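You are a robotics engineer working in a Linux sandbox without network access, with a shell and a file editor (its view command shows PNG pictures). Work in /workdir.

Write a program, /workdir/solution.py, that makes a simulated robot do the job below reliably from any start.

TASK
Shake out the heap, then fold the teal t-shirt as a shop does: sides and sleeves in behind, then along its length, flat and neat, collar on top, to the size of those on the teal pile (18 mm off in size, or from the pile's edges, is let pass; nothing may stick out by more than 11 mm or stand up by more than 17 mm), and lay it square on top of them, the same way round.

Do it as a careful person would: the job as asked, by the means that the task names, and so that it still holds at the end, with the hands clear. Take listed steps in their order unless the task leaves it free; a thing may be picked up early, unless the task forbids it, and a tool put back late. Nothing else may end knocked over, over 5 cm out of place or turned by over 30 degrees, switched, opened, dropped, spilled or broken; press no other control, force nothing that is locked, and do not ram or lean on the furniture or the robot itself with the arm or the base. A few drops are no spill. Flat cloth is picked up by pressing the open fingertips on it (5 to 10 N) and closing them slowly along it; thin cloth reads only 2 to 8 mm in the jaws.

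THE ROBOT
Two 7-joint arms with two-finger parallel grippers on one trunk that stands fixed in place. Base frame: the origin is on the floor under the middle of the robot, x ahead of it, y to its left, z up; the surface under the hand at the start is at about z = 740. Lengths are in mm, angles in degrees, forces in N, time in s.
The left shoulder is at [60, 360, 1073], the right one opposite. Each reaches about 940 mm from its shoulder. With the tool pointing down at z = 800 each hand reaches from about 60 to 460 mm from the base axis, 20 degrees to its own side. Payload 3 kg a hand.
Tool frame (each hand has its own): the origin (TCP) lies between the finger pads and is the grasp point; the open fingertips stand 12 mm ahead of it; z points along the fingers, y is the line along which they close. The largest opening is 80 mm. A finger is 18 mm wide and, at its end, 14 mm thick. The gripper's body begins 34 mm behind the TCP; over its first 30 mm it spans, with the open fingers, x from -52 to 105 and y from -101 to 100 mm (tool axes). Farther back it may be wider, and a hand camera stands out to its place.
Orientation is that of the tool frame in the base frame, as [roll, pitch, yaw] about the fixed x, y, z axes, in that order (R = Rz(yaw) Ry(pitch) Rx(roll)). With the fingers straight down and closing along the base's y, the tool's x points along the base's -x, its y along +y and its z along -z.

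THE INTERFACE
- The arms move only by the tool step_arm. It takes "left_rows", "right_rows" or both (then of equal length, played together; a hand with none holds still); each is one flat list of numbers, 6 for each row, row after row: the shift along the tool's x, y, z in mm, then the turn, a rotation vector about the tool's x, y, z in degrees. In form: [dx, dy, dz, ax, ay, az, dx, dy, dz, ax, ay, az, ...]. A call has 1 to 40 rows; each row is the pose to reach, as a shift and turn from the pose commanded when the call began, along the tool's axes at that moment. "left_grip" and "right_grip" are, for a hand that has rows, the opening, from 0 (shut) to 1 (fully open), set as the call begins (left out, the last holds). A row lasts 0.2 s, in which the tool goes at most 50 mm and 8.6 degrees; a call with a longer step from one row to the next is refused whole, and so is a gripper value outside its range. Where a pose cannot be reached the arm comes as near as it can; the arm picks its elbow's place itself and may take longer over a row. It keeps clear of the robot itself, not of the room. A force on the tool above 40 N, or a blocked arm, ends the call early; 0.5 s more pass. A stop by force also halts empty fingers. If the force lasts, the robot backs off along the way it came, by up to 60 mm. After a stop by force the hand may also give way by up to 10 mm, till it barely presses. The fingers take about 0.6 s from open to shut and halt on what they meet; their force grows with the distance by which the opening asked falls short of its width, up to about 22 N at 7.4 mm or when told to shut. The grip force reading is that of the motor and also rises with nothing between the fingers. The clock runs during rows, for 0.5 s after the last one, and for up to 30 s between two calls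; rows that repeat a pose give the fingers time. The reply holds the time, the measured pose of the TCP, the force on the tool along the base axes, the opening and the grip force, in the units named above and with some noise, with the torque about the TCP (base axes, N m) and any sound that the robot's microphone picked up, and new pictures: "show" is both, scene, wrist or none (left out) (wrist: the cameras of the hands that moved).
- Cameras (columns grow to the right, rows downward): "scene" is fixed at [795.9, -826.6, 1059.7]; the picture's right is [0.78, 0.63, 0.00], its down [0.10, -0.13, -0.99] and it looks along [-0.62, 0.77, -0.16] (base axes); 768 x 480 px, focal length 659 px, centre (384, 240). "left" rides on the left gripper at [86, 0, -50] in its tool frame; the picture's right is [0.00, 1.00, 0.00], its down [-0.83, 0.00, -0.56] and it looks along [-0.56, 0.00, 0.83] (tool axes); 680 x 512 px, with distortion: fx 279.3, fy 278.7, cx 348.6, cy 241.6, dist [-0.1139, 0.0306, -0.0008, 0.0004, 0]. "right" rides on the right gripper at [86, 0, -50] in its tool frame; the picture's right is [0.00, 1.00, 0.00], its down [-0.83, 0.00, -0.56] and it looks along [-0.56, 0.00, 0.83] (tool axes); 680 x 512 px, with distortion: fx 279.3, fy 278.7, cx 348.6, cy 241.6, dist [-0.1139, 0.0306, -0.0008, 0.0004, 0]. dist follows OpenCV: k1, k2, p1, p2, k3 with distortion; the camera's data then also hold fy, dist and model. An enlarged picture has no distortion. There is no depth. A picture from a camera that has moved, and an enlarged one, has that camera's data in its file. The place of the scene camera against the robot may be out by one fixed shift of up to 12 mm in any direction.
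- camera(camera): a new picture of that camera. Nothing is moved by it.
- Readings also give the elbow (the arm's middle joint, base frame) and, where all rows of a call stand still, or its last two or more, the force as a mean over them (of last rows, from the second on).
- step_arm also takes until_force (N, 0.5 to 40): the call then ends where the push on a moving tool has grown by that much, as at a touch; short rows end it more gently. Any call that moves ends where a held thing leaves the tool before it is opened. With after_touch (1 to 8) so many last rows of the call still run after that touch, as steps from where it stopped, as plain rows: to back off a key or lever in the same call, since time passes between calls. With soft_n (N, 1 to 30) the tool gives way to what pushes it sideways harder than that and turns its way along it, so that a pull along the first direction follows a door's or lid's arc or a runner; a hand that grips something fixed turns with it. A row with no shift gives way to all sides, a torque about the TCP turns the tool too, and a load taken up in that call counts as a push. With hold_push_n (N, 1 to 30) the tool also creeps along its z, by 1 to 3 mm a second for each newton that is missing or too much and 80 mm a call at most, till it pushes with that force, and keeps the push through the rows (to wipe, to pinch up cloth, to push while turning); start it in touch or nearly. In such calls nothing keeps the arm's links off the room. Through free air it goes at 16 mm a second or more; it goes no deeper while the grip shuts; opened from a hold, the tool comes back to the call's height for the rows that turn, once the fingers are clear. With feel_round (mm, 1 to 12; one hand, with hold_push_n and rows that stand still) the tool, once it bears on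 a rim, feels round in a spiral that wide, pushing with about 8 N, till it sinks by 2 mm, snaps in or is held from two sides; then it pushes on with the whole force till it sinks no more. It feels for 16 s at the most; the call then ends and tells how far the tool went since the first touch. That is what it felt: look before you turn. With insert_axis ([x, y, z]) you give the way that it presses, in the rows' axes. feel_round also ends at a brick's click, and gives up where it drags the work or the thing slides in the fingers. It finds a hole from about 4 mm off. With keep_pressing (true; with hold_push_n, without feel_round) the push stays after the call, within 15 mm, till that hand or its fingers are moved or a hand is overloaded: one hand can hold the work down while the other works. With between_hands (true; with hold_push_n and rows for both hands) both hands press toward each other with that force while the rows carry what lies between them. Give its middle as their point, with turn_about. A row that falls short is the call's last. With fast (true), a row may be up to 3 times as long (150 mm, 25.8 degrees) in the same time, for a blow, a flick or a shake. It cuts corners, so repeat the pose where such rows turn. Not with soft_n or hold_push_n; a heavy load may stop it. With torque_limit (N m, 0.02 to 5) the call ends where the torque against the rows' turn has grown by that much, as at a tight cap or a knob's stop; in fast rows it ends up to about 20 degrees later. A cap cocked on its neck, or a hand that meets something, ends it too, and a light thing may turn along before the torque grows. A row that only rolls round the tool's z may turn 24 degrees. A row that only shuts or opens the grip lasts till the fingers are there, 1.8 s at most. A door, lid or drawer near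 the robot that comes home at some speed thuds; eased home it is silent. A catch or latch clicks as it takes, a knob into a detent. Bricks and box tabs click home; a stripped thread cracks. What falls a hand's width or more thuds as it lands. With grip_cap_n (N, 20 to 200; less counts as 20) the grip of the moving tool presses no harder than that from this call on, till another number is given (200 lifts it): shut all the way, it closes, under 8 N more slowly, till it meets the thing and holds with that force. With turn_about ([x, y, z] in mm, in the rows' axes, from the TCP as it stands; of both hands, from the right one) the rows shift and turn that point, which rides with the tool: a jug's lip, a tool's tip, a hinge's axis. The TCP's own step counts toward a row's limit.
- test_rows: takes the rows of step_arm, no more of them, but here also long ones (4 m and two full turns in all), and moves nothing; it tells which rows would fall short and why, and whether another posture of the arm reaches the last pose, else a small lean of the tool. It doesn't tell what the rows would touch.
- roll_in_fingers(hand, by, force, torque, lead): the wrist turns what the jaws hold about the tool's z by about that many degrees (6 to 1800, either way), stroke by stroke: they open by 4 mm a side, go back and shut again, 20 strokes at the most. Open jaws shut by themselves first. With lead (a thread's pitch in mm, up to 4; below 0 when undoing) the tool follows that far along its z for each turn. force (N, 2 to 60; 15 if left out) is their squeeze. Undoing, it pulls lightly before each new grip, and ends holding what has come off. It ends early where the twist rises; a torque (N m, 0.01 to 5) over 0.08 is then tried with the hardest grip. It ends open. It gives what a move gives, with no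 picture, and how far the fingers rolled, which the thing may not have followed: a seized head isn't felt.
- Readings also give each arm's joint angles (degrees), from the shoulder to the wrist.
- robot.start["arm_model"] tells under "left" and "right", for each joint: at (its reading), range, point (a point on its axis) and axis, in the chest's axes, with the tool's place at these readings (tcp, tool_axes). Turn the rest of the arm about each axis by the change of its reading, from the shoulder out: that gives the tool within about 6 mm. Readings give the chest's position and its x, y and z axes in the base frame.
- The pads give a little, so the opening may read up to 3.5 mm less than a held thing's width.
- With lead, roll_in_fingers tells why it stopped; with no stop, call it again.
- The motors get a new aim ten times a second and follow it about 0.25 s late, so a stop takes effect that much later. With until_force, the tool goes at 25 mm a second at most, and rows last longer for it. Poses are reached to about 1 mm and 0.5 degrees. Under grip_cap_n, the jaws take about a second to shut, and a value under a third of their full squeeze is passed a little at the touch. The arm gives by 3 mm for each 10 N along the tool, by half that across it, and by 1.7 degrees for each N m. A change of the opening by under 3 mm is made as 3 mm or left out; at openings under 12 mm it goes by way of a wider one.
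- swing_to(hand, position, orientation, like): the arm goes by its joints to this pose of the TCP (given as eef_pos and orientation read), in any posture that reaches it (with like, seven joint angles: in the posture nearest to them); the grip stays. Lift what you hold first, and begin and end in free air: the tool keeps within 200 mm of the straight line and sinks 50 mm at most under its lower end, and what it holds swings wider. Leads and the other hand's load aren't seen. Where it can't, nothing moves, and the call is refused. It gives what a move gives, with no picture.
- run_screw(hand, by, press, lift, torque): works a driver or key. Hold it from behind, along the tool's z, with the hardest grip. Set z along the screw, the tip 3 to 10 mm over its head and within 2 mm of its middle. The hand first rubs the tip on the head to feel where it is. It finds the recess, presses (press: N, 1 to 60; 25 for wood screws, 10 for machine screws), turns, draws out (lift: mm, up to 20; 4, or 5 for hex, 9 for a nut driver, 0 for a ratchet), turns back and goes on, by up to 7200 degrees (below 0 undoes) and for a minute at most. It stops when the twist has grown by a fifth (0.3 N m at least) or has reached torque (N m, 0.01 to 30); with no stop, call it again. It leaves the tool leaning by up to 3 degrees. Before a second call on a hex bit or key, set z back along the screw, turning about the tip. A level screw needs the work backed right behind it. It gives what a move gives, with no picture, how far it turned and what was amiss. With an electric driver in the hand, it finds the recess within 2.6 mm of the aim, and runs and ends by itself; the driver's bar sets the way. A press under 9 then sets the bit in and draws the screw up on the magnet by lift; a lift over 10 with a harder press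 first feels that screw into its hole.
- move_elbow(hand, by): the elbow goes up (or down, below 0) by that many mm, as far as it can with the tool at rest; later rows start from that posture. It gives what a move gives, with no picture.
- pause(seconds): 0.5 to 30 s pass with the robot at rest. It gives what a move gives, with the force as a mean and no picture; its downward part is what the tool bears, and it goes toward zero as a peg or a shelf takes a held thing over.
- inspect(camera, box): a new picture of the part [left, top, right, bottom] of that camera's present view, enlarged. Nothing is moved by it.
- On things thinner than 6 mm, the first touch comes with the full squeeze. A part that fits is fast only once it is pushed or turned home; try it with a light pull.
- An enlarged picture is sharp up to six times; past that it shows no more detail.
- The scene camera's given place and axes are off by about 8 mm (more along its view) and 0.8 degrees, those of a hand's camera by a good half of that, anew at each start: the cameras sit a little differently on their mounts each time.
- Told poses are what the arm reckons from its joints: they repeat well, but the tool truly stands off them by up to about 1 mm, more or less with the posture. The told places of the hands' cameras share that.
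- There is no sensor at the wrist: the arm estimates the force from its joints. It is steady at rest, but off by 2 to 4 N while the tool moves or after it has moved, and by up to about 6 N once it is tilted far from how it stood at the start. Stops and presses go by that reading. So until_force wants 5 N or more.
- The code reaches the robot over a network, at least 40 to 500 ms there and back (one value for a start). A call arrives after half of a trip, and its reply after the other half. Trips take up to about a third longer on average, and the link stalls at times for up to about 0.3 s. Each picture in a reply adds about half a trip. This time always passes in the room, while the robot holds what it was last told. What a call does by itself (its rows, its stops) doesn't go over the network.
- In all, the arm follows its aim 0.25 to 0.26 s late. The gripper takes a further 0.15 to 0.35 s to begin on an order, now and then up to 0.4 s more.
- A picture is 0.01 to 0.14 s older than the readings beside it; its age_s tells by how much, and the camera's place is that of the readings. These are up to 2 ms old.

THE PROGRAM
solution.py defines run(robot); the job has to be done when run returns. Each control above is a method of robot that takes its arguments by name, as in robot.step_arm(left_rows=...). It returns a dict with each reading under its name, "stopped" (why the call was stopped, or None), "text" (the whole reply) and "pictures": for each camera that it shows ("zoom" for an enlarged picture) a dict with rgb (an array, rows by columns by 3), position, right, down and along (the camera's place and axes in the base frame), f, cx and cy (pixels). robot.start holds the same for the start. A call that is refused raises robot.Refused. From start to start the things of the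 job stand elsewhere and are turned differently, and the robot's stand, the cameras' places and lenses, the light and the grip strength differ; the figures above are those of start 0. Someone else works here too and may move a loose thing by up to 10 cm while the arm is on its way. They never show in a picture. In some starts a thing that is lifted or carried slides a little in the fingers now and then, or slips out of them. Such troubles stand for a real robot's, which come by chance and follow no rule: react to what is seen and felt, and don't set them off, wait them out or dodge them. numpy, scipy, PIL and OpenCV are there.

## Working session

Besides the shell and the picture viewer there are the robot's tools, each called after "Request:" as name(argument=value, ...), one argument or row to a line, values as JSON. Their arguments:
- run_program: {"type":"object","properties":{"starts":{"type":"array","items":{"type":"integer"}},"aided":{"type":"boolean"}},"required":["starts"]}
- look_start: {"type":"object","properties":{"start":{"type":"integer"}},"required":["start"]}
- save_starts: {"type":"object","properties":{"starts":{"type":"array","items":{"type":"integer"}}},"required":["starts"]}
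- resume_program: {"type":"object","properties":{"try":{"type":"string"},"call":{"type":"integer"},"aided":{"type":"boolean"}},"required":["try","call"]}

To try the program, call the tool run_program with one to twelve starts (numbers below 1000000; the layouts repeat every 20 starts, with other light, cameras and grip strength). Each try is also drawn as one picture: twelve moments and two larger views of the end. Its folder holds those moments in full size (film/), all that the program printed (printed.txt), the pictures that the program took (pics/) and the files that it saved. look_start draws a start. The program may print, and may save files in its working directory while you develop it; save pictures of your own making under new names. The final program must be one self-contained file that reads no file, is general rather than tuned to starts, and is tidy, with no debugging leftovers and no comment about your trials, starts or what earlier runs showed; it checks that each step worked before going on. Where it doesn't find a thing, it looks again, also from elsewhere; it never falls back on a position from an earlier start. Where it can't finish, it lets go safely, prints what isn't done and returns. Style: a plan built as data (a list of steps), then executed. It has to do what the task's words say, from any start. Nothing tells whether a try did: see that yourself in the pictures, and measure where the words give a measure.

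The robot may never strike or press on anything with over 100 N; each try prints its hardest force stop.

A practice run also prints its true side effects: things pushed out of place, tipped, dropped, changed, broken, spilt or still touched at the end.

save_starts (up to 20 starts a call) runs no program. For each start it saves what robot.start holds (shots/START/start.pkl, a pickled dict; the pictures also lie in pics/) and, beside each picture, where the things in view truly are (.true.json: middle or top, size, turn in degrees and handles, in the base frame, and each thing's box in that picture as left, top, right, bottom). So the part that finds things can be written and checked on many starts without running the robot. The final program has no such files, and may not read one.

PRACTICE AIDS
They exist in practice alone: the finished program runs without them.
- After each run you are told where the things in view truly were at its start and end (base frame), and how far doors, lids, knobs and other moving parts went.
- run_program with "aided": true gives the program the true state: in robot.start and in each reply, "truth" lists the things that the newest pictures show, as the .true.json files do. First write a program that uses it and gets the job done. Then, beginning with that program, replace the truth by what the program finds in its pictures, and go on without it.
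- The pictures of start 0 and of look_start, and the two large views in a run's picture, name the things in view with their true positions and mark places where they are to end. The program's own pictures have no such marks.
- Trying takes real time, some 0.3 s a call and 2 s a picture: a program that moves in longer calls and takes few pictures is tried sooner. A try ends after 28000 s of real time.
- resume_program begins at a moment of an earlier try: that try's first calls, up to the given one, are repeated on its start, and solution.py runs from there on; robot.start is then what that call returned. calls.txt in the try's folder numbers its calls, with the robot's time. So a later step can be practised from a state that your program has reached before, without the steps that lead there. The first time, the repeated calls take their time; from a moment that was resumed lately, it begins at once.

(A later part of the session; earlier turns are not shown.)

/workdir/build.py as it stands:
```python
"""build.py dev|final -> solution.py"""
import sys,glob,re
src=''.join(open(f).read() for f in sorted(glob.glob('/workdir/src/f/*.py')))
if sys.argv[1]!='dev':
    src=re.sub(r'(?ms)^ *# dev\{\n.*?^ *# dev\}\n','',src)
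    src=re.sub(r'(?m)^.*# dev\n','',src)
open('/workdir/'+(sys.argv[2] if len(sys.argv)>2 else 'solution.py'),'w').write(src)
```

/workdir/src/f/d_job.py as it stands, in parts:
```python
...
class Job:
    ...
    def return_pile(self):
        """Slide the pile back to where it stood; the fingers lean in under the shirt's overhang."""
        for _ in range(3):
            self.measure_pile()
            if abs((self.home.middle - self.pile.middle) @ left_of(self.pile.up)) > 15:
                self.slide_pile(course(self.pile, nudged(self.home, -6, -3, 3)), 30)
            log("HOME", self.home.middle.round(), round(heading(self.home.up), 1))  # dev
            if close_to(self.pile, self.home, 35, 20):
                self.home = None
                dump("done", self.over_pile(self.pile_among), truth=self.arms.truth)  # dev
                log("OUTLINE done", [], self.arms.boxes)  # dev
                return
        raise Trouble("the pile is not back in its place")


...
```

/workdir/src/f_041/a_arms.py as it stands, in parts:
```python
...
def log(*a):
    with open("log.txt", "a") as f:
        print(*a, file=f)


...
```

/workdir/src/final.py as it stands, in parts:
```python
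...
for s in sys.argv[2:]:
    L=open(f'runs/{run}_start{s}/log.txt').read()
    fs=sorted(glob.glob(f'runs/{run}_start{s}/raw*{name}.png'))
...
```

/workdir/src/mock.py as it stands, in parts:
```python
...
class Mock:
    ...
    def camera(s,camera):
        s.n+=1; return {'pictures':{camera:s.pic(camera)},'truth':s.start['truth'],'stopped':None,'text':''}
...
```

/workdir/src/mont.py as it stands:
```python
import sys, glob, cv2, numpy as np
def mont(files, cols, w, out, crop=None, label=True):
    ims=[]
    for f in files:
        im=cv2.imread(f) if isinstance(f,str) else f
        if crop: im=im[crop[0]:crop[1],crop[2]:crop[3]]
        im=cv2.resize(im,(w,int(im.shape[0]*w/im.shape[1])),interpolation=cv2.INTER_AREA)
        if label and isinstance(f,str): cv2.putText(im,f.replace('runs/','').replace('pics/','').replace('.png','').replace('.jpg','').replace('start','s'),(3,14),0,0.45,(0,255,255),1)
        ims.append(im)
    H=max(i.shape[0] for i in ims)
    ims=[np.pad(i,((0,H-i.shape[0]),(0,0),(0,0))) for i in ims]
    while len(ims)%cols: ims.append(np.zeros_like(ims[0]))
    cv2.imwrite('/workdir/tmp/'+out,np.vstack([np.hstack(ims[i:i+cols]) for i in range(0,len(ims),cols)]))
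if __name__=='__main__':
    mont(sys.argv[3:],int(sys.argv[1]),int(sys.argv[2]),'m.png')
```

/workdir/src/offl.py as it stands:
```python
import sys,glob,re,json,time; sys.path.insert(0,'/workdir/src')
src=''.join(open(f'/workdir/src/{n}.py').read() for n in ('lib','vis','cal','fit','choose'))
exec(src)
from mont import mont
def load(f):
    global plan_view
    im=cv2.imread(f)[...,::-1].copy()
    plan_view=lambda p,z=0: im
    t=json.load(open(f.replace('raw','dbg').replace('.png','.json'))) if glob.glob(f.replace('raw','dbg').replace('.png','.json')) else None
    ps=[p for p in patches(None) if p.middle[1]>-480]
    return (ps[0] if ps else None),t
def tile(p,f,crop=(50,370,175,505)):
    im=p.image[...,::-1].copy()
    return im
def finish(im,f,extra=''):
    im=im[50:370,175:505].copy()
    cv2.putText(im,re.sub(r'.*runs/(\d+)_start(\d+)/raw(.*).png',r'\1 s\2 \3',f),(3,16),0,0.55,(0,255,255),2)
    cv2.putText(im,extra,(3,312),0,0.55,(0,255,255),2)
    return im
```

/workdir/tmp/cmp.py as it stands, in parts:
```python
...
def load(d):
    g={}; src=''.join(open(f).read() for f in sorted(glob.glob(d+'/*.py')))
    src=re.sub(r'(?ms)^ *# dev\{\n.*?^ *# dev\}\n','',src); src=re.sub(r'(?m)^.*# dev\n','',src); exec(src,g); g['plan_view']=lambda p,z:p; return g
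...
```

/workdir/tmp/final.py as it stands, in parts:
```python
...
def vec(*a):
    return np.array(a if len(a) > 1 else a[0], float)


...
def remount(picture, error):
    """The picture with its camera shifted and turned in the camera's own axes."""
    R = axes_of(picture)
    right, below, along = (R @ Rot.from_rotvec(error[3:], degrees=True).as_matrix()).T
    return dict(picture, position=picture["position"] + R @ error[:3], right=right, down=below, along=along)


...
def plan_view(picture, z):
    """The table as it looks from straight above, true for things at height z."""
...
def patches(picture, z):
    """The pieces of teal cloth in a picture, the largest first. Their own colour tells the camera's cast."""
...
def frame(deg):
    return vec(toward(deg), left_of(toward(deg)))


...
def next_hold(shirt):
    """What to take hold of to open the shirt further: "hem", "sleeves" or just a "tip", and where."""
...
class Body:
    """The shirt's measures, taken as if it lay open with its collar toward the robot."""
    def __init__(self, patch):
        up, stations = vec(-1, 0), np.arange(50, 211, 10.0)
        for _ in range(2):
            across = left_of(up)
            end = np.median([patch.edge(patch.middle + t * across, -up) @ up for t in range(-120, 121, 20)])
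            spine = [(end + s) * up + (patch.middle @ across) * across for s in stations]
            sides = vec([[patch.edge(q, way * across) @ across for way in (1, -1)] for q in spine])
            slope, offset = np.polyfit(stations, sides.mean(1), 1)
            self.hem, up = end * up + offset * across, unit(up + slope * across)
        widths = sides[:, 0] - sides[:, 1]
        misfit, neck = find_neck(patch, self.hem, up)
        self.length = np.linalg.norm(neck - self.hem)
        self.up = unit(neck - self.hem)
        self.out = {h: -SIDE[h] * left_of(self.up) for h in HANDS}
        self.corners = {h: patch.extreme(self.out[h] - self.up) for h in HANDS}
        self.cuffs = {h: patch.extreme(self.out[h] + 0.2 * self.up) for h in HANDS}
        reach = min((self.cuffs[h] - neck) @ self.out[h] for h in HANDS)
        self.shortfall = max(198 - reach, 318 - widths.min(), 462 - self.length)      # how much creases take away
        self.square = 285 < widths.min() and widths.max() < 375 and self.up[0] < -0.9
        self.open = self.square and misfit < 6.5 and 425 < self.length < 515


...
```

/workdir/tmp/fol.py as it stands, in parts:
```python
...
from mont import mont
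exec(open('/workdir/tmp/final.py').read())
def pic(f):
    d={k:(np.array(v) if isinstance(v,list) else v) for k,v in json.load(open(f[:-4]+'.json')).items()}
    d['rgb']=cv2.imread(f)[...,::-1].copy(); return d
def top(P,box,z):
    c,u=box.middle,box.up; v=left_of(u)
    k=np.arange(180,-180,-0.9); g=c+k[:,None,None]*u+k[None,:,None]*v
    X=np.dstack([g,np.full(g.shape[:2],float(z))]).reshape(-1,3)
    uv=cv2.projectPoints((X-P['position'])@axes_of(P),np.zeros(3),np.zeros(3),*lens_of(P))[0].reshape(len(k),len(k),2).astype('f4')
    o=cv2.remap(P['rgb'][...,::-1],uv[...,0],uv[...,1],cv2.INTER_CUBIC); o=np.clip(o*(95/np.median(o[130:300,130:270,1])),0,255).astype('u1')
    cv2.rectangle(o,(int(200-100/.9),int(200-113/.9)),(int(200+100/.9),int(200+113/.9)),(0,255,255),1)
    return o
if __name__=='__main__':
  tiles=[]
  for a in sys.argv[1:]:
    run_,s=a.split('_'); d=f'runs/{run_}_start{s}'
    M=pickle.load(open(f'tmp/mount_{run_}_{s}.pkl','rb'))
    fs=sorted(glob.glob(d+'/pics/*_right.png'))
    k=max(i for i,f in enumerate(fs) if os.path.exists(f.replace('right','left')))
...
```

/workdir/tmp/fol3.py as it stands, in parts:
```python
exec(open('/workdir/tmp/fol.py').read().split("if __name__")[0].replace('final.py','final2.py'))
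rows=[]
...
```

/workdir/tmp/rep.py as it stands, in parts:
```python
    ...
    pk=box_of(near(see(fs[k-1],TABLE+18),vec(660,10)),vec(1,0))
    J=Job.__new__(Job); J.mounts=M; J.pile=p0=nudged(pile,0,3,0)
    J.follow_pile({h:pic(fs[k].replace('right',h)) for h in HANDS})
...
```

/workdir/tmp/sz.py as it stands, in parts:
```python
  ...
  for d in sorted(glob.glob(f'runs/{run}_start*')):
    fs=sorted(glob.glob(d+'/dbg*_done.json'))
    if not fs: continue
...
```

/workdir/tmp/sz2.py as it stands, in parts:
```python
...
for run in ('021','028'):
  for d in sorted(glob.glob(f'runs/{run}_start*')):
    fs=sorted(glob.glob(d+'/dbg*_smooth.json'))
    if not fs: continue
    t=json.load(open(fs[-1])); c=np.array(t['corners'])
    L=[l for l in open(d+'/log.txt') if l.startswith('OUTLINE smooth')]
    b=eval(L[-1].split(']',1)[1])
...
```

```bash
cd /workdir && cat > tmp/drag.py <<'EOF'
import glob,json,numpy as np
exec(open('/workdir/tmp/final.py').read())
for run in ('016','021','028'):
  for d in sorted(glob.glob(f'runs/{run}_start*')):
    try:
        L=open(d+'/log.txt').read().split('\n')
        k=max(i for i,l in enumerate(L) if l.startswith('OUTLINE laid'))
        bx=lambda l:sorted(eval(l[l.index('[(['):]),key=lambda b:-b[0][2])
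        b0=bx([l for l in L[:k] if l.startswith('PILE')][-1]); b1=bx([l for l in L[k:] if l.startswith('OUTLINE smooth')][-1]); b2=bx([l for l in L if l.startswith('OUTLINE done')][-1])
        t1=json.load(open(sorted(glob.glob(d+'/dbg*_smooth.json'))[-1])); t2=json.load(open(sorted(glob.glob(d+'/dbg*_done.json'))[-1]))
        rel=lambda q,b:((vec(q)[:2]-b[0][0][:2])@frame(b[0][1]).T)
        print(d[5:],'drag',rel(b1[0][0],b0).round(),'turn',b1[0][1]-b0[0][1],'low',rel(b1[1][0],b1).round(),rel(b2[1][0],b2).round(),'creep',(rel(t2['centre'],b2)-rel(t1['centre'],b1)).round(1))
    except Exception as e: pass
EOF
python3 tmp/drag.py
```

```text
016_start0 drag [-1.  0.] turn -1.0 low [10. -4.] [ 9. -9.] creep [ 0.3 -1.2]
016_start13 drag [0. 0.] turn 0.0 low [ 8. -4.] [  8. -10.] creep [-0.1 -1. ]
016_start14 drag [-0. -1.] turn -1.0 low [10. -3.] [  9. -12.] creep [ 0.  -2.1]
016_start17 drag [0. 0.] turn 0.0 low [10. -3.] [11.  1.] creep [-0.2 -0.6]
016_start2 drag [0. 0.] turn 0.0 low [ 8. -6.] [10.  1.] creep [-0.7 -1.3]
016_start4 drag [0. 0.] turn 0.0 low [11. -3.] [12.  2.] creep [ 0.3 -1.1]
016_start5 drag [-1.  0.] turn 0.0 low [10. -3.] [10. -4.] creep [ 0.8 -2.7]
016_start6 drag [0. 0.] turn 0.0 low [10. -3.] [ 8. -2.] creep [-0.1 -2.3]
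016_start7 drag [0. 0.] turn 0.0 low [ 9. -3.] [ 7. -7.] creep [ 0.  -0.5]
021_start100 drag [-1.  0.] turn 0.0 low [14. -4.] [  9. -11.] creep [ 0.4 -5.7]
021_start101 drag [-1. -0.] turn 0.0 low [ 9. -8.] [ 9. -8.] creep [ 128.6 -777.9]
021_start106 drag [-9.  1.] turn -1.0 low [ 15. -10.] [17. -3.] creep [-0.2 -2.4]
021_start108 drag [-5.  0.] turn 0.0 low [14. -4.] [11. -3.] creep [-0.4 -1.1]
021_start110 drag [-23.   4.] turn -2.0 low [28. -9.] [ 29. -11.] creep [  0.2 -11.2]
021_start111 drag [-14.   2.] turn -2.0 low [23. -4.] [19. -7.] creep [-0.4 -1.7]
021_start112 drag [-22.   1.] turn 0.0 low [23. -5.] [23. -9.] creep [-0.2 -6. ]
021_start115 drag [0. 0.] turn 0.0 low [ 9. -3.] [ 9. -1.] creep [-0.1 -1.5]
021_start116 drag [0. 0.] turn 0.0 low [10. -3.] [ 6. -3.] creep [ 0.6 -2.1]
021_start118 drag [0. 0.] turn 0.0 low [ 9. -3.] [ 7. -4.] creep [ 0.1 -0.1]
021_start119 drag [-1.  0.] turn 0.0 low [ 7. -4.] [  7. -12.] creep [-0.1 -3.5]
028_start124 drag [0. 0.] turn 0.0 low [23. -4.] [23.  3.] creep [ 0.1 -1.8]
028_start125 drag [0. 0.] turn 0.0 low [ 8. -4.] [12. -1.] creep [ 0.1 -2.4]
028_start127 drag [0. 0.] turn 1.0 low [12.  0.] [ 6. -5.] creep [ 0.1 -1.5]
028_start130 drag [0. 0.] turn 0.0 low [ 8. -6.] [  8. -12.] creep [ 0.5 -2.8]
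028_start131 drag [-1.  0.] turn 0.0 low [ 9. -4.] [ 7. -6.] creep [-0.7 -3.1]
028_start132 drag [0. 0.] turn 0.0 low [ 8. -4.] [ 8. -9.] creep [ 1.  -3.1]
028_start133 drag [-1.  0.] turn -1.0 low [ 9. -6.] [ 10. -12.] creep [ 1.6 -2.5]
028_start134 drag [0. 0.] turn 0.0 low [ 8. -5.] [  8. -11.] creep [ 2.  -5.3]
028_start136 drag [0. 0.] turn 0.0 low [ 10. -10.] [ 9. -5.] creep [ 0.8 -2.1]
028_start137 drag [-1. -0.] turn 0.0 low [ 8. -8.] [ 9. -4.] creep [ 0.1 -2.9]
```

```bash
cd /workdir && python3 build.py final && cp solution.py tmp/final.py && cat > tmp/looks.py <<'EOF'
exec(open('/workdir/tmp/fol.py').read().split("if __name__")[0])
run_,s=sys.argv[1].split('_'); d=f'runs/{run_}_start{s}'
M=pickle.load(open(f'tmp/mount_{run_}_{s}.pkl','rb')); tiles=[]
for f in sorted(glob.glob(d+'/pics/*_right.png')):
    P=pic(f)
    if P['position'][2]>1330 and abs(P['position'][1]-25)<15:
        P=remount(P,M['right']); p=[q for q in patches(P,744) if q.middle[1]>-480][0]; b=Body(p)
        print(f[-13:],round(p.area),'open',b.open,'square',b.square,'print',p.shows_print,'short',getattr(b,'shortfall',None),'len',getattr(b,'length',None), next_hold(p)[0])
        o=plan_view(P,744)[60:380,130:570,::-1].copy(); o=np.clip(o*1.3,0,255).astype('u1'); cv2.putText(o,f[-13:-10],(3,16),0,0.6,(0,0,255),2); tiles.append(o)
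mont(tiles,5,330,'m.png')
EOF
python3 tmp/looks.py 041_229
```

```text
050_right.png 92928 open False square False print False short 211.5407829771119 len 250.4592170228881 sleeves
065_right.png 70076 open False square False print False short 173.5 len 311.6613967917617 tip
099_right.png 113336 open False square False print True short 197.7162612715207 len 264.2837387284793 hem
114_right.png 35664 open False square False print False short 318.0 len 189.20537871883016 tip
146_right.png 69008 open False square False print False short 250.9104419547974 len 211.0895580452026 tip
175_right.png 85384 open False square False print True short 265.20094058198595 len 196.79905941801408 tip
204_right.png 89068 open False square False print False short 204.31788963724227 len 257.6821103627577 sleeves
218_right.png 37452 open False square False print False short 318.0 len 208.25756354429987 tip
247_right.png 112588 open False square False print True short 162.65720228442154 len 299.34279771557846 sleeves
261_right.png 131044 open False square False print True short 97.96517215848831 len 364.0348278415117 hem
273_right.png 163760 open True square True print True short -9.999999999999886 len 478.54028308011107 hem
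293_right.png 108844 open False square False print False short 160.0925802603067 len 301.9074197396933 sleeves
310_right.png 126648 open False square False print False short 84.020558656557 len 377.979441343443 hem
321_right.png 171236 open True square True print False short -9.789849433510739 len 483.3634267022366 hem
331_right.png 133996 open False square False print False short 78.7559355988565 len 483.6620644892337 sleeves
341_right.png 96476 open False square False print False short 120.5 len 519.6635968257419 tip
```

View /workdir/tmp/m.png

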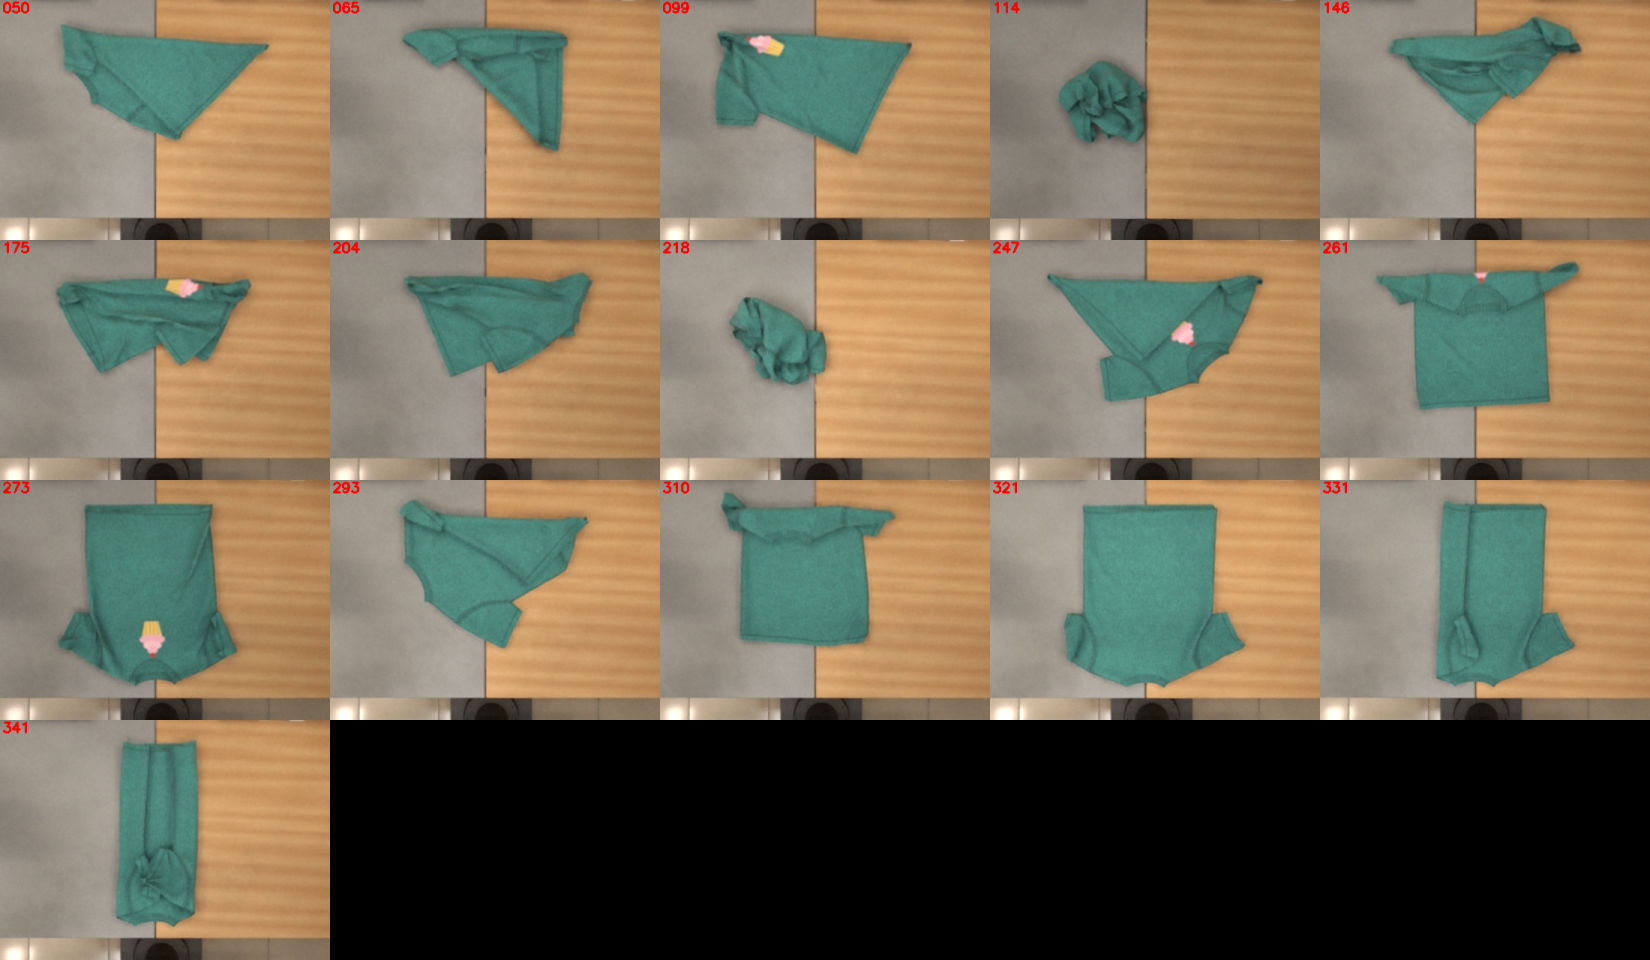

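```bash
cd /workdir && python3 build.py dev && python3 src/mock.py 2 heap heap heap tailR tailL T drawn side2 strip2 farP farP farP@386,15 farP@386,15 top@386,15 top@386,15 top@386,15 top@386,15 top | tail -3
python3 build.py final && cp solution.py tmp/final.py && awk 'length>120' solution.py; grep -n "log(\|dump(\|# dev\|open(" solution.py; wc -l solution.py; grep -n -A13 "def follow_pile" solution.py; cp -r src/f src/f_044
```

```text
call 71 arms close 50
the shirt lies folded on the pile
calls 118 time 310
1095 solution.py
670:    def follow_pile(self, pictures):
671-        """Cloth that is drawn over the pile may take its top shirt along; the hands' cameras see its near end."""
672-        cloth = [p.points for h in HANDS for p in patches(remount(pictures[h], self.mounts[h]), PILE_TOP - 3)]
673-        require(cloth, "the pile is not under the hands")
674-        s, t = frame(heading(self.pile.up)) @ (np.vstack(cloth) - self.pile.middle).T
675-        end = np.percentile(s[np.abs(t) < 80], 0.2)
676-        aside = np.percentile(t[np.abs(s - end - 16) < 6], [1, 99]).mean()
677-        left, right = (np.percentile(s[np.abs(t - aside - k) < 15], 1) for k in (60, -60))
678-        moved = vec(end, aside, heading((120, right - left))) - NEAR_END
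679-        self.pile = nudged(self.pile, *np.clip(moved, (-35, -15, -6), (5, 15, 6)))
680-
681-    def check_top(self, slack):
682-        """The shirt must lie front up on the pile, the same way round, with its edges near the pile's."""
683-        top = self.over_pile(self.pile_among)
```

Request:
run_program(
  starts=[236,237,238,239,240,241,242,243,244,245,246,247],
  aided=false,
)

```text
start 236: the program ran to its end; ended at 544 s after 168 calls; force stops 1, the hardest at 40 N; side effects: none; picture: runs/044_start236/film.png
truly, at the start (base frame, mm): teal t-shirt middle [480.0, -295.0, 775.0], its own corners (two of the hem, then the upper outer ends) [[560.0, -299.0, 742.0], [484.0, -318.0, 741.0], [462.0, -197.0, 741.0], [540.0, -368.0, 743.0]], the middle of its top edge [388.0, -242.0, 741.0], 17% lying open; folded teal t-shirt middle [550.0, -722.0, 771.0], turned -62.0 degrees; folded teal t-shirt middle [556.0, -713.0, 750.0], turned -65.0 degrees
truly, at the end (base frame, mm): teal t-shirt middle [536.0, -724.0, 792.0], its own corners (two of the hem, then the upper outer ends) [[629.0, -667.0, 789.0], [661.0, -698.0, 798.0], [527.0, -695.0, 790.0], [576.0, -694.0, 795.0]], the middle of its top edge [640.0, -682.0, 788.0], 29% lying open; folded teal t-shirt middle [546.0, -721.0, 771.0], turned -63.0 degrees; icing leaflet middle [937.0, 397.0, 873.0], turned -90.0 degrees; folded teal t-shirt middle [554.0, -721.0, 750.0], turned -65.0 degrees; gingerbread leaflet middle [937.0, -345.0, 873.0], turned -90.0 degrees
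the shirt lies folded on the pile

start 237: the program ran to its end; ended at 468 s after 148 calls; force stops 0; side effects: none; picture: runs/044_start237/film.png
truly, at the start (base frame, mm): teal t-shirt middle [497.0, -275.0, 775.0], its own corners (two of the hem, then the upper outer ends) [[416.0, -270.0, 742.0], [492.0, -252.0, 741.0], [514.0, -373.0, 741.0], [436.0, -202.0, 743.0]], the middle of its top edge [588.0, -328.0, 741.0], 17% lying open; folded teal t-shirt middle [559.0, -667.0, 771.0], turned -67.0 degrees; folded teal t-shirt middle [567.0, -657.0, 750.0], turned -70.0 degrees
truly, at the end (base frame, mm): teal t-shirt middle [544.0, -674.0, 792.0], its own corners (two of the hem, then the upper outer ends) [[652.0, -617.0, 789.0], [678.0, -664.0, 797.0], [549.0, -693.0, 786.0], [567.0, -605.0, 801.0]], the middle of its top edge [646.0, -653.0, 790.0], 29% lying open; folded teal t-shirt middle [553.0, -665.0, 771.0], turned -71.0 degrees; folded teal t-shirt middle [580.0, -658.0, 750.0], turned -70.0 degrees; icing leaflet middle [937.0, 397.0, 873.0], turned -90.0 degrees; gingerbread leaflet middle [937.0, -345.0, 873.0], turned -90.0 degrees
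the shirt lies folded on the pile

start 238: the program ran to its end; ended at 540 s after 174 calls; force stops 0; side effects: none; picture: runs/044_start238/film.png
truly, at the start (base frame, mm): teal t-shirt middle [497.0, -275.0, 775.0], its own corners (two of the hem, then the upper outer ends) [[416.0, -270.0, 742.0], [492.0, -252.0, 741.0], [514.0, -373.0, 741.0], [436.0, -202.0, 743.0]], the middle of its top edge [588.0, -328.0, 741.0], 17% lying open; folded teal t-shirt middle [528.0, -654.0, 771.0], turned -59.0 degrees; folded teal t-shirt middle [534.0, -646.0, 750.0], turned -61.0 degrees
truly, at the end (base frame, mm): teal t-shirt middle [520.0, -657.0, 792.0], its own corners (two of the hem, then the upper outer ends) [[605.0, -565.0, 795.0], [642.0, -622.0, 791.0], [515.0, -680.0, 786.0], [561.0, -671.0, 797.0]], the middle of its top edge [620.0, -595.0, 790.0], 29% lying open; folded teal t-shirt middle [532.0, -650.0, 771.0], turned -60.0 degrees; folded teal t-shirt middle [540.0, -650.0, 750.0], turned -61.0 degrees; icing leaflet middle [937.0, 397.0, 873.0], turned -90.0 degrees; gingerbread leaflet middle [937.0, -345.0, 873.0], turned -90.0 degrees
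the shirt lies folded on the pile

start 239: the program ran to its end; ended at 510 s after 166 calls; force stops 0; side effects: none; picture: runs/044_start239/film.png
truly, at the start (base frame, mm): teal t-shirt middle [480.0, -295.0, 775.0], its own corners (two of the hem, then the upper outer ends) [[560.0, -299.0, 742.0], [484.0, -318.0, 741.0], [462.0, -197.0, 741.0], [540.0, -368.0, 743.0]], the middle of its top edge [388.0, -242.0, 741.0], 17% lying open; folded teal t-shirt middle [574.0, -725.0, 771.0], turned -101.0 degrees
truly, at the end (base frame, mm): teal t-shirt middle [565.0, -717.0, 791.0], its own corners (two of the hem, then the upper outer ends) [[694.0, -714.0, 794.0], [680.0, -757.0, 796.0], [605.0, -691.0, 787.0], [570.0, -759.0, 797.0]], the middle of its top edge [677.0, -723.0, 791.0], 29% lying open; folded teal t-shirt middle [577.0, -721.0, 771.0], turned -100.0 degrees; icing leaflet middle [937.0, 397.0, 873.0], turned -90.0 degrees; folded teal t-shirt middle [583.0, -734.0, 750.0], turned -103.0 degrees; gingerbread leaflet middle [937.0, -345.0, 873.0], turned -90.0 degrees
the shirt lies folded on the pile

start 240: the program ran to its end; ended at 979 s after 326 calls; force stops 0; side effects: none; picture: runs/044_start240/film.png
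truly, at the start (base frame, mm): teal t-shirt middle [497.0, -275.0, 775.0], its own corners (two of the hem, then the upper outer ends) [[416.0, -270.0, 742.0], [492.0, -252.0, 741.0], [514.0, -373.0, 741.0], [436.0, -202.0, 743.0]], the middle of its top edge [588.0, -328.0, 741.0], 17% lying open; folded teal t-shirt middle [474.0, -704.0, 771.0], turned -102.0 degrees; folded teal t-shirt middle [484.0, -707.0, 750.0], turned -105.0 degrees
truly, at the end (base frame, mm): teal t-shirt middle [465.0, -702.0, 792.0], its own corners (two of the hem, then the upper outer ends) [[582.0, -695.0, 789.0], [585.0, -767.0, 799.0], [446.0, -772.0, 791.0], [522.0, -694.0, 796.0]], the middle of its top edge [568.0, -735.0, 790.0], 28% lying open; folded teal t-shirt middle [480.0, -701.0, 771.0], turned -102.0 degrees; icing leaflet middle [937.0, 397.0, 873.0], turned -90.0 degrees; folded teal t-shirt middle [485.0, -712.0, 750.0], turned -105.0 degrees; gingerbread leaflet middle [937.0, -345.0, 873.0], turned -90.0 degrees
opening the shirt by its hem: the shirt slipped out
fold the shirt along its length: stopped in row 13 (left hand): the held thing left the tool; the commanded pose is now the measured one
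the shirt lies folded on the pile

start 241: the program ran to its end; ended at 488 s after 161 calls; force stops 0; side effects: none; picture: runs/044_start241/film.png
truly, at the start (base frame, mm): teal t-shirt middle [480.0, -295.0, 775.0], its own corners (two of the hem, then the upper outer ends) [[560.0, -299.0, 742.0], [484.0, -318.0, 741.0], [462.0, -197.0, 741.0], [540.0, -368.0, 743.0]], the middle of its top edge [388.0, -242.0, 741.0], 17% lying open; folded teal t-shirt middle [455.0, -744.0, 771.0], turned -90.0 degrees; folded teal t-shirt middle [464.0, -740.0, 750.0], turned -92.0 degrees
truly, at the end (base frame, mm): teal t-shirt middle [444.0, -741.0, 791.0], its own corners (two of the hem, then the upper outer ends) [[568.0, -721.0, 791.0], [563.0, -761.0, 791.0], [446.0, -713.0, 788.0], [474.0, -798.0, 796.0]], the middle of its top edge [559.0, -741.0, 791.0], 28% lying open; icing leaflet middle [937.0, 397.0, 873.0], turned -90.0 degrees; gingerbread leaflet middle [937.0, -345.0, 873.0], turned -90.0 degrees; folded teal t-shirt middle [458.0, -740.0, 771.0], turned -91.0 degrees; folded teal t-shirt middle [464.0, -746.0, 750.0], turned -92.0 degrees
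the shirt lies folded on the pile

start 242: the program ran to its end; ended at 715 s after 211 calls; force stops 0; side effects: none; picture: runs/044_start242/film.png
truly, at the start (base frame, mm): teal t-shirt middle [480.0, -295.0, 775.0], its own corners (two of the hem, then the upper outer ends) [[560.0, -299.0, 742.0], [484.0, -318.0, 741.0], [462.0, -197.0, 741.0], [540.0, -368.0, 743.0]], the middle of its top edge [388.0, -242.0, 741.0], 17% lying open; folded teal t-shirt middle [498.0, -617.0, 771.0], turned -68.0 degrees; folded teal t-shirt middle [506.0, -607.0, 750.0], turned -70.0 degrees
truly, at the end (base frame, mm): teal t-shirt middle [482.0, -621.0, 791.0], its own corners (two of the hem, then the upper outer ends) [[586.0, -552.0, 792.0], [616.0, -602.0, 796.0], [490.0, -583.0, 787.0], [503.0, -632.0, 800.0]], the middle of its top edge [579.0, -581.0, 787.0], 31% lying open; folded teal t-shirt middle [491.0, -615.0, 771.0], turned -68.0 degrees; folded teal t-shirt middle [501.0, -614.0, 750.0], turned -70.0 degrees; icing leaflet middle [937.0, 397.0, 873.0], turned -90.0 degrees; gingerbread leaflet middle [937.0, -345.0, 873.0], turned -90.0 degrees
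the shirt lies folded on the pile

start 243: the program ran to its end; ended at 1523 s after 473 calls; force stops 0; side effects: none; picture: runs/044_start243/film.png
truly, at the start (base frame, mm): teal t-shirt middle [480.0, -295.0, 775.0], its own corners (two of the hem, then the upper outer ends) [[560.0, -299.0, 742.0], [484.0, -318.0, 741.0], [462.0, -197.0, 741.0], [540.0, -368.0, 743.0]], the middle of its top edge [388.0, -242.0, 741.0], 17% lying open; folded teal t-shirt middle [455.0, -730.0, 771.0], turned -115.0 degrees; folded teal t-shirt middle [465.0, -725.0, 750.0], turned -118.0 degrees
truly, at the end (base frame, mm): teal t-shirt middle [457.0, -723.0, 791.0], its own corners (two of the hem, then the upper outer ends) [[575.0, -744.0, 793.0], [560.0, -787.0, 794.0], [510.0, -728.0, 788.0], [459.0, -772.0, 795.0]], the middle of its top edge [564.0, -763.0, 790.0], 29% lying open; icing leaflet middle [938.0, 401.0, 873.0], turned -90.0 degrees; gingerbread leaflet middle [937.0, -345.0, 873.0], turned -90.0 degrees; folded teal t-shirt middle [472.0, -729.0, 771.0], turned -115.0 degrees; folded teal t-shirt middle [475.0, -732.0, 750.0], turned -117.0 degrees
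fold the other side in: the fold is off its line
fold the other side in: the fold is off its line
pat it flat: the shirt's edges lie [5.0, -1.0, -2.0, 14.0] mm outside the pile's
the shirt lies folded on the pile

start 244: the program ran to its end; ended at 453 s after 154 calls; force stops 1, the hardest at 40 N; side effects: none; picture: runs/044_start244/film.png
truly, at the start (base frame, mm): teal t-shirt middle [480.0, -295.0, 775.0], its own corners (two of the hem, then the upper outer ends) [[560.0, -299.0, 742.0], [484.0, -318.0, 741.0], [462.0, -197.0, 741.0], [540.0, -368.0, 743.0]], the middle of its top edge [388.0, -242.0, 741.0], 17% lying open; folded teal t-shirt middle [529.0, -652.0, 771.0], turned -72.0 degrees; folded teal t-shirt middle [538.0, -639.0, 750.0], turned -75.0 degrees
truly, at the end (base frame, mm): teal t-shirt middle [520.0, -655.0, 792.0], its own corners (two of the hem, then the upper outer ends) [[618.0, -585.0, 789.0], [642.0, -646.0, 791.0], [573.0, -659.0, 801.0], [532.0, -682.0, 802.0]], the middle of its top edge [623.0, -610.0, 790.0], 30% lying open; folded teal t-shirt middle [527.0, -652.0, 771.0], turned -72.0 degrees; folded teal t-shirt middle [537.0, -647.0, 750.0], turned -75.0 degrees; icing leaflet middle [937.0, 397.0, 873.0], turned -90.0 degrees; gingerbread leaflet middle [937.0, -345.0, 873.0], turned -90.0 degrees
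the shirt lies folded on the pile

start 245: the program ran to its end; ended at 423 s after 139 calls; force stops 0; side effects: none; picture: runs/044_start245/film.png
truly, at the start (base frame, mm): teal t-shirt middle [480.0, -295.0, 775.0], its own corners (two of the hem, then the upper outer ends) [[560.0, -299.0, 742.0], [484.0, -318.0, 741.0], [462.0, -197.0, 741.0], [540.0, -368.0, 743.0]], the middle of its top edge [388.0, -242.0, 741.0], 17% lying open; folded teal t-shirt middle [523.0, -676.0, 771.0], turned -83.0 degrees; folded teal t-shirt middle [535.0, -666.0, 750.0], turned -86.0 degrees
truly, at the end (base frame, mm): teal t-shirt middle [513.0, -671.0, 791.0], its own corners (two of the hem, then the upper outer ends) [[612.0, -630.0, 789.0], [643.0, -671.0, 792.0], [525.0, -633.0, 787.0], [512.0, -659.0, 793.0]], the middle of its top edge [625.0, -656.0, 789.0], 30% lying open; folded teal t-shirt middle [531.0, -672.0, 771.0], turned -82.0 degrees; folded teal t-shirt middle [540.0, -670.0, 750.0], turned -85.0 degrees; icing leaflet middle [937.0, 397.0, 873.0], turned -90.0 degrees; gingerbread leaflet middle [937.0, -345.0, 873.0], turned -90.0 degrees
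the shirt lies folded on the pile

start 246: the program ran to its end; ended at 890 s after 267 calls; force stops 0; side effects: none; picture: runs/044_start246/film.png
truly, at the start (base frame, mm): teal t-shirt middle [497.0, -275.0, 775.0], its own corners (two of the hem, then the upper outer ends) [[416.0, -270.0, 742.0], [492.0, -252.0, 741.0], [514.0, -373.0, 741.0], [436.0, -202.0, 743.0]], the middle of its top edge [588.0, -328.0, 741.0], 17% lying open; folded teal t-shirt middle [564.0, -666.0, 771.0], turned -86.0 degrees; folded teal t-shirt middle [575.0, -658.0, 750.0], turned -88.0 degrees
truly, at the end (base frame, mm): teal t-shirt middle [553.0, -664.0, 792.0], its own corners (two of the hem, then the upper outer ends) [[667.0, -628.0, 791.0], [678.0, -685.0, 792.0], [550.0, -628.0, 786.0], [604.0, -681.0, 800.0]], the middle of its top edge [669.0, -668.0, 790.0], 29% lying open; folded teal t-shirt middle [571.0, -664.0, 771.0], turned -86.0 degrees; folded teal t-shirt middle [581.0, -664.0, 750.0], turned -88.0 degrees; icing leaflet middle [937.0, 397.0, 873.0], turned -90.0 degrees; gingerbread leaflet middle [937.0, -345.0, 873.0], turned -90.0 degrees
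the shirt lies folded on the pile

start 247: the program ran to its end; ended at 424 s after 137 calls; force stops 0; side effects: none; picture: runs/044_start247/film.png
truly, at the start (base frame, mm): teal t-shirt middle [480.0, -295.0, 775.0], its own corners (two of the hem, then the upper outer ends) [[560.0, -299.0, 742.0], [484.0, -318.0, 741.0], [462.0, -197.0, 741.0], [540.0, -368.0, 743.0]], the middle of its top edge [388.0, -242.0, 741.0], 17% lying open; folded teal t-shirt middle [489.0, -641.0, 771.0], turned -90.0 degrees; folded teal t-shirt middle [498.0, -637.0, 750.0], turned -93.0 degrees
truly, at the end (base frame, mm): teal t-shirt middle [479.0, -638.0, 792.0], its own corners (two of the hem, then the upper outer ends) [[599.0, -616.0, 790.0], [599.0, -670.0, 791.0], [515.0, -661.0, 802.0], [490.0, -661.0, 788.0]], the middle of its top edge [591.0, -623.0, 790.0], 31% lying open; folded teal t-shirt middle [492.0, -639.0, 771.0], turned -89.0 degrees; folded teal t-shirt middle [498.0, -643.0, 750.0], turned -92.0 degrees; icing leaflet middle [937.0, 397.0, 873.0], turned -90.0 degrees; gingerbread leaflet middle [937.0, -345.0, 873.0], turned -90.0 degrees
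the shirt lies folded on the pile
```

```bash
cd /workdir && cat > tmp/truth_044.txt <<'EOF'
236 546 -721 -63 536 -724 792 629 -667 789 661 -698 798 640 -682 788
237 553 -665 -71 544 -674 792 652 -617 789 678 -664 797 646 -653 790
238 532 -650 -60 520 -657 792 605 -565 795 642 -622 791 620 -595 790
239 577 -721 -100 565 -717 791 694 -714 794 680 -757 796 677 -723 791
240 480 -701 -102 465 -702 792 582 -695 789 585 -767 799 568 -735 790
241 458 -740 -91 444 -741 791 568 -721 791 563 -761 791 559 -741 791
242 491 -615 -68 482 -621 791 586 -552 792 616 -602 796 579 -581 787
243 472 -729 -115 457 -723 791 575 -744 793 560 -787 794 564 -763 790
244 527 -652 -72 520 -655 792 618 -585 789 642 -646 791 623 -610 790
245 531 -672 -82 513 -671 791 612 -630 789 643 -671 792 625 -656 789
246 571 -664 -86 553 -664 792 667 -628 791 678 -685 792 669 -668 790
247 492 -639 -89 479 -638 792 599 -616 790 599 -670 791 591 -623 790
EOF
python3 src/judge.py 044; sed -i 's/nudged(pile,0,3,0)/nudged(pile,0,5,0)/' tmp/rep.py; python3 tmp/rep.py 044; grep -v "step_arm$\|camera$\|swing_to$" runs/044_start{236,244,243}/calls.txt | head
```

```text
236 beyond [collar,left,fold,right] [-2, -1, -1, -2] outline 240x207 turn -1.4 mid [-10, 2] hem [[98, 10, 789], [113, -32, 798]] neck [101, -8]
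237 beyond [collar,left,fold,right] [1, -12, 0, 10] outline 241x205 turn -2.1 mid [-11, -6] hem [[109, 13, 789], [119, -40, 797]] neck [92, -19]
238 beyond [collar,left,fold,right] [-10, 3, 2, 3] outline 233x213 turn -0.3 mid [-14, 0] hem [[106, 37, 795], [109, -31, 791]] neck [104, 4]
239 beyond [collar,left,fold,right] [-3, 3, 1, 1] outline 239x213 turn 0.7 mid [-13, 2] hem [[114, 27, 794], [108, -18, 796]] neck [99, 15]
240 beyond [collar,left,fold,right] [-5, -5, 3, 2] outline 241x205 turn -1.8 mid [-14, -4] hem [[99, 27, 789], [116, -43, 799]] neck [93, -15]
241 beyond [collar,left,fold,right] [-8, -4, 4, 0] outline 240x208 turn -0.6 mid [-14, -1] hem [[110, 21, 791], [105, -19, 791]] neck [101, 1]
242 beyond [collar,left,fold,right] [5, 1, -4, 3] outline 242x214 turn -1.8 mid [-11, -2] hem [[112, 23, 792], [121, -35, 796]] neck [94, -1]
243 beyond [collar,left,fold,right] [-9, 4, 8, 2] outline 237x213 turn 1.9 mid [-16, -1] hem [[100, 30, 793], [104, -15, 794]] neck [98, 8]
244 beyond [collar,left,fold,right] [-7, 1, -2, 10] outline 234x217 turn -1.9 mid [-8, -1] hem [[107, 36, 789], [111, -30, 791]] neck [104, 10]
245 beyond [collar,left,fold,right] [-1, 4, 3, 1] outline 240x214 turn 2.2 mid [-18, 3] hem [[86, 30, 789], [111, -15, 792]] neck [95, 3]
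246 beyond [collar,left,fold,right] [-6, 2, 4, 1] outline 239x213 turn -0.4 mid [-18, 1] hem [[98, 29, 791], [105, -28, 792]] neck [97, -11]
247 beyond [collar,left,fold,right] [-8, 7, 1, 10] outline 237x226 turn -0.2 mid [-13, 1] hem [[107, 21, 790], [106, -33, 791]] neck [99, 14]
236 packet 225x201 turn -1.3 pile 228x201 follow -1.6 laid [0, -2, -5, 2] patted [0, -4, -1, 2] end(true) [-2, -1, -1, -2]
237 packet 233x196 turn -1.4 pile 227x201 follow -26.3 laid [6, -5, -2, 5] patted [7, -5, 1, 7] end(true) [1, -12, 0, 10]
238 packet 231x204 turn -0.8 pile 228x200 follow -2.7 laid [-8, 3, -1, 4] patted [-8, 1, 2, 4] end(true) [-10, 3, 2, 3]
239 packet 228x204 turn -1.3 pile 227x200 follow -1.2 laid [0, 3, 0, 1] patted [0, 4, 4, 2] end(true) [-3, 3, 1, 1]
240 packet 232x199 turn -1.6 pile 229x201 follow -2.4 laid [-3, -4, 1, 2] patted [-3, -6, 3, 2] end(true) [-5, -5, 3, 2]
241 packet 229x204 turn -0.5 pile 228x201 follow -2.9 laid [-3, -5, 2, 1] patted [-3, -5, 6, 1] end(true) [-8, -4, 4, 0]
242 packet 233x209 turn -1.4 pile 227x200 follow -0.3 laid [5, -2, -1, 5] patted [5, -1, 1, 6] end(true) [5, 1, -4, 3]
243 packet 235x202 turn -0.6 pile 228x201 follow -3.4 laid [-8, 5, 2, 0] patted [-8, 7, 6, 0] end(true) [-9, 4, 8, 2]
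244 packet 229x213 turn -0.5 pile 228x201 follow -2.3 laid [-5, 1, -7, 11] patted [-4, 1, -3, 11] end(true) [-7, 1, -2, 10]
245 packet 232x211 turn -1.9 pile 228x201 follow -2.0 laid [0, 4, -1, 1] patted [0, 4, 3, 1] end(true) [-1, 4, 3, 1]
246 packet 229x206 turn -1.5 pile 228x201 follow -2.9 laid [-6, 2, 4, 0] patted [-6, 2, 7, 1] end(true) [-6, 2, 4, 1]
247 packet 227x218 turn -1.9 pile 227x200 follow -1.7 laid [-4, 8, 2, 10] patted [-4, 9, 5, 10] end(true) [-8, 7, 1, 10]
```

View /workdir/tmp/m.png

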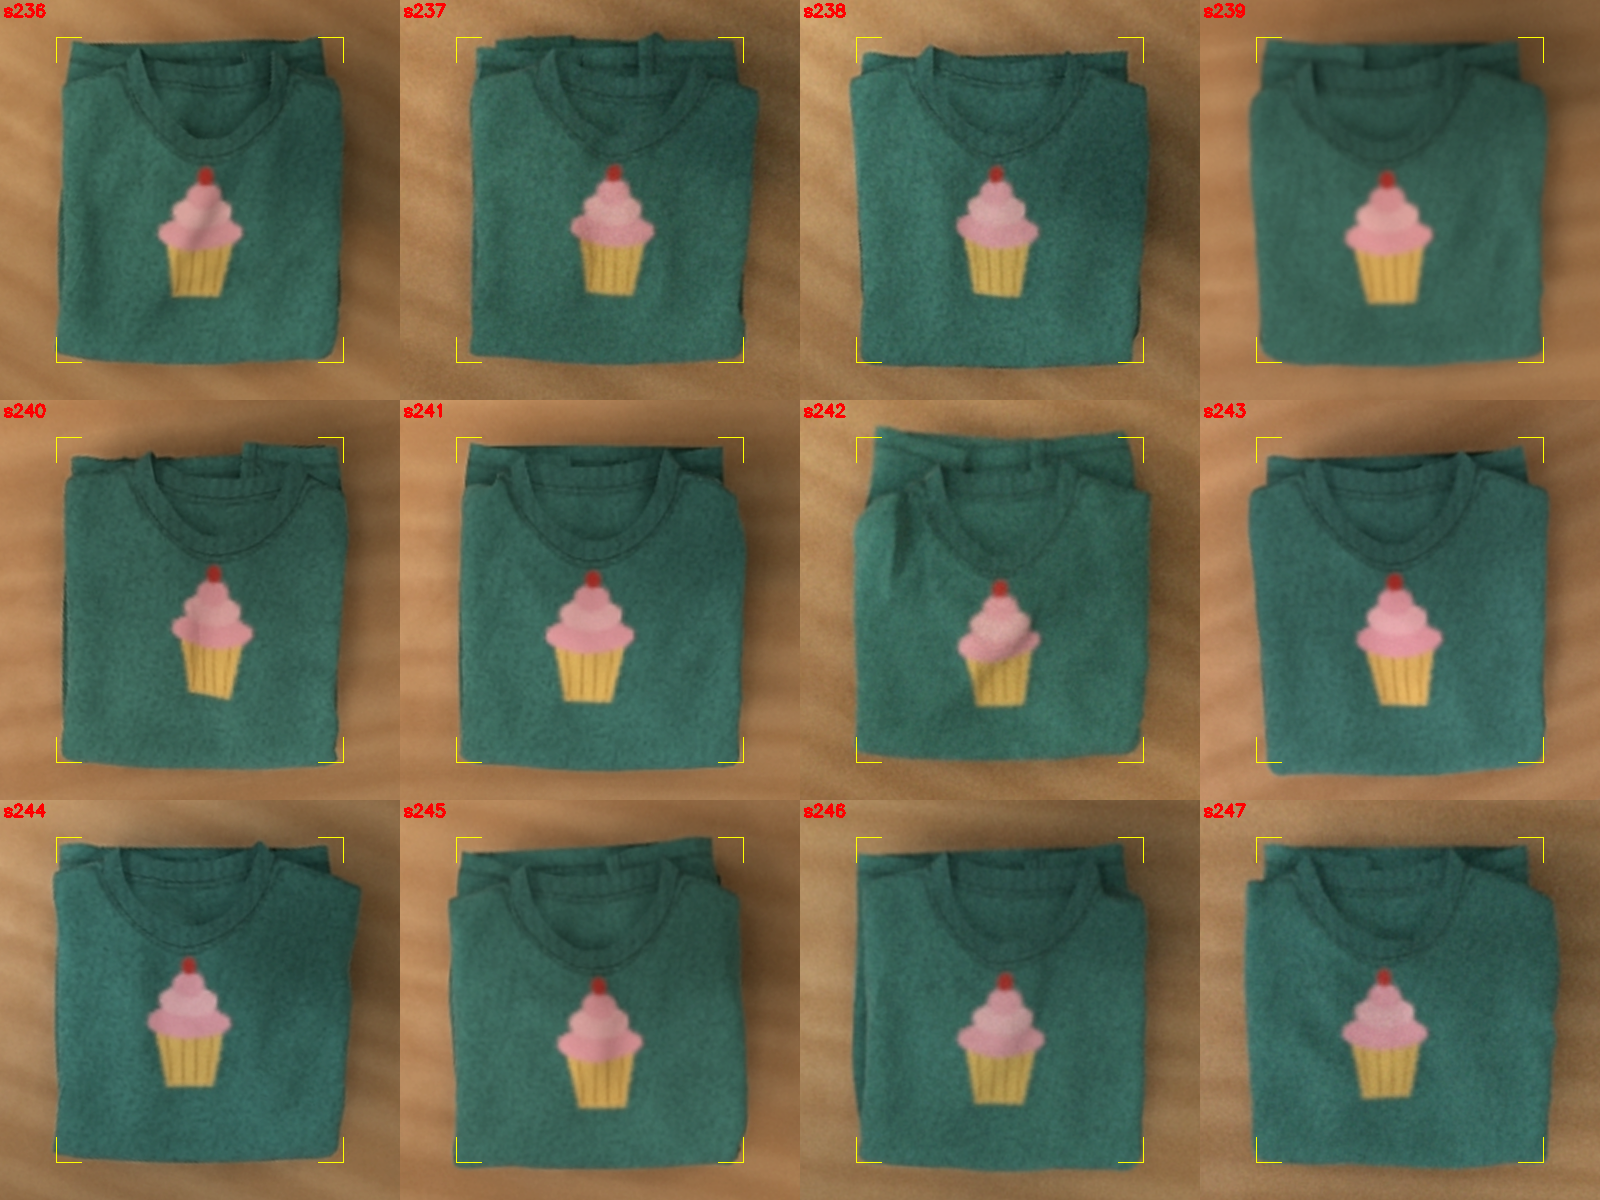

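```bash
cd /workdir && cp solution.py tmp/solution_044.py && cmp solution.py runs/044_start242/solution.py && tail -5 runs/044_start242/calls.txt && cat > solution.py <<'EOF'
def run(robot):
    for t in robot.camera(camera="right")["truth"]:
        print(t)
EOF
```

```text
207 707.4 s step_arm
208 707.9 s camera
209 710.6 s step_arm
210 712.2 s step_arm
211 714.9 s step_arm
```

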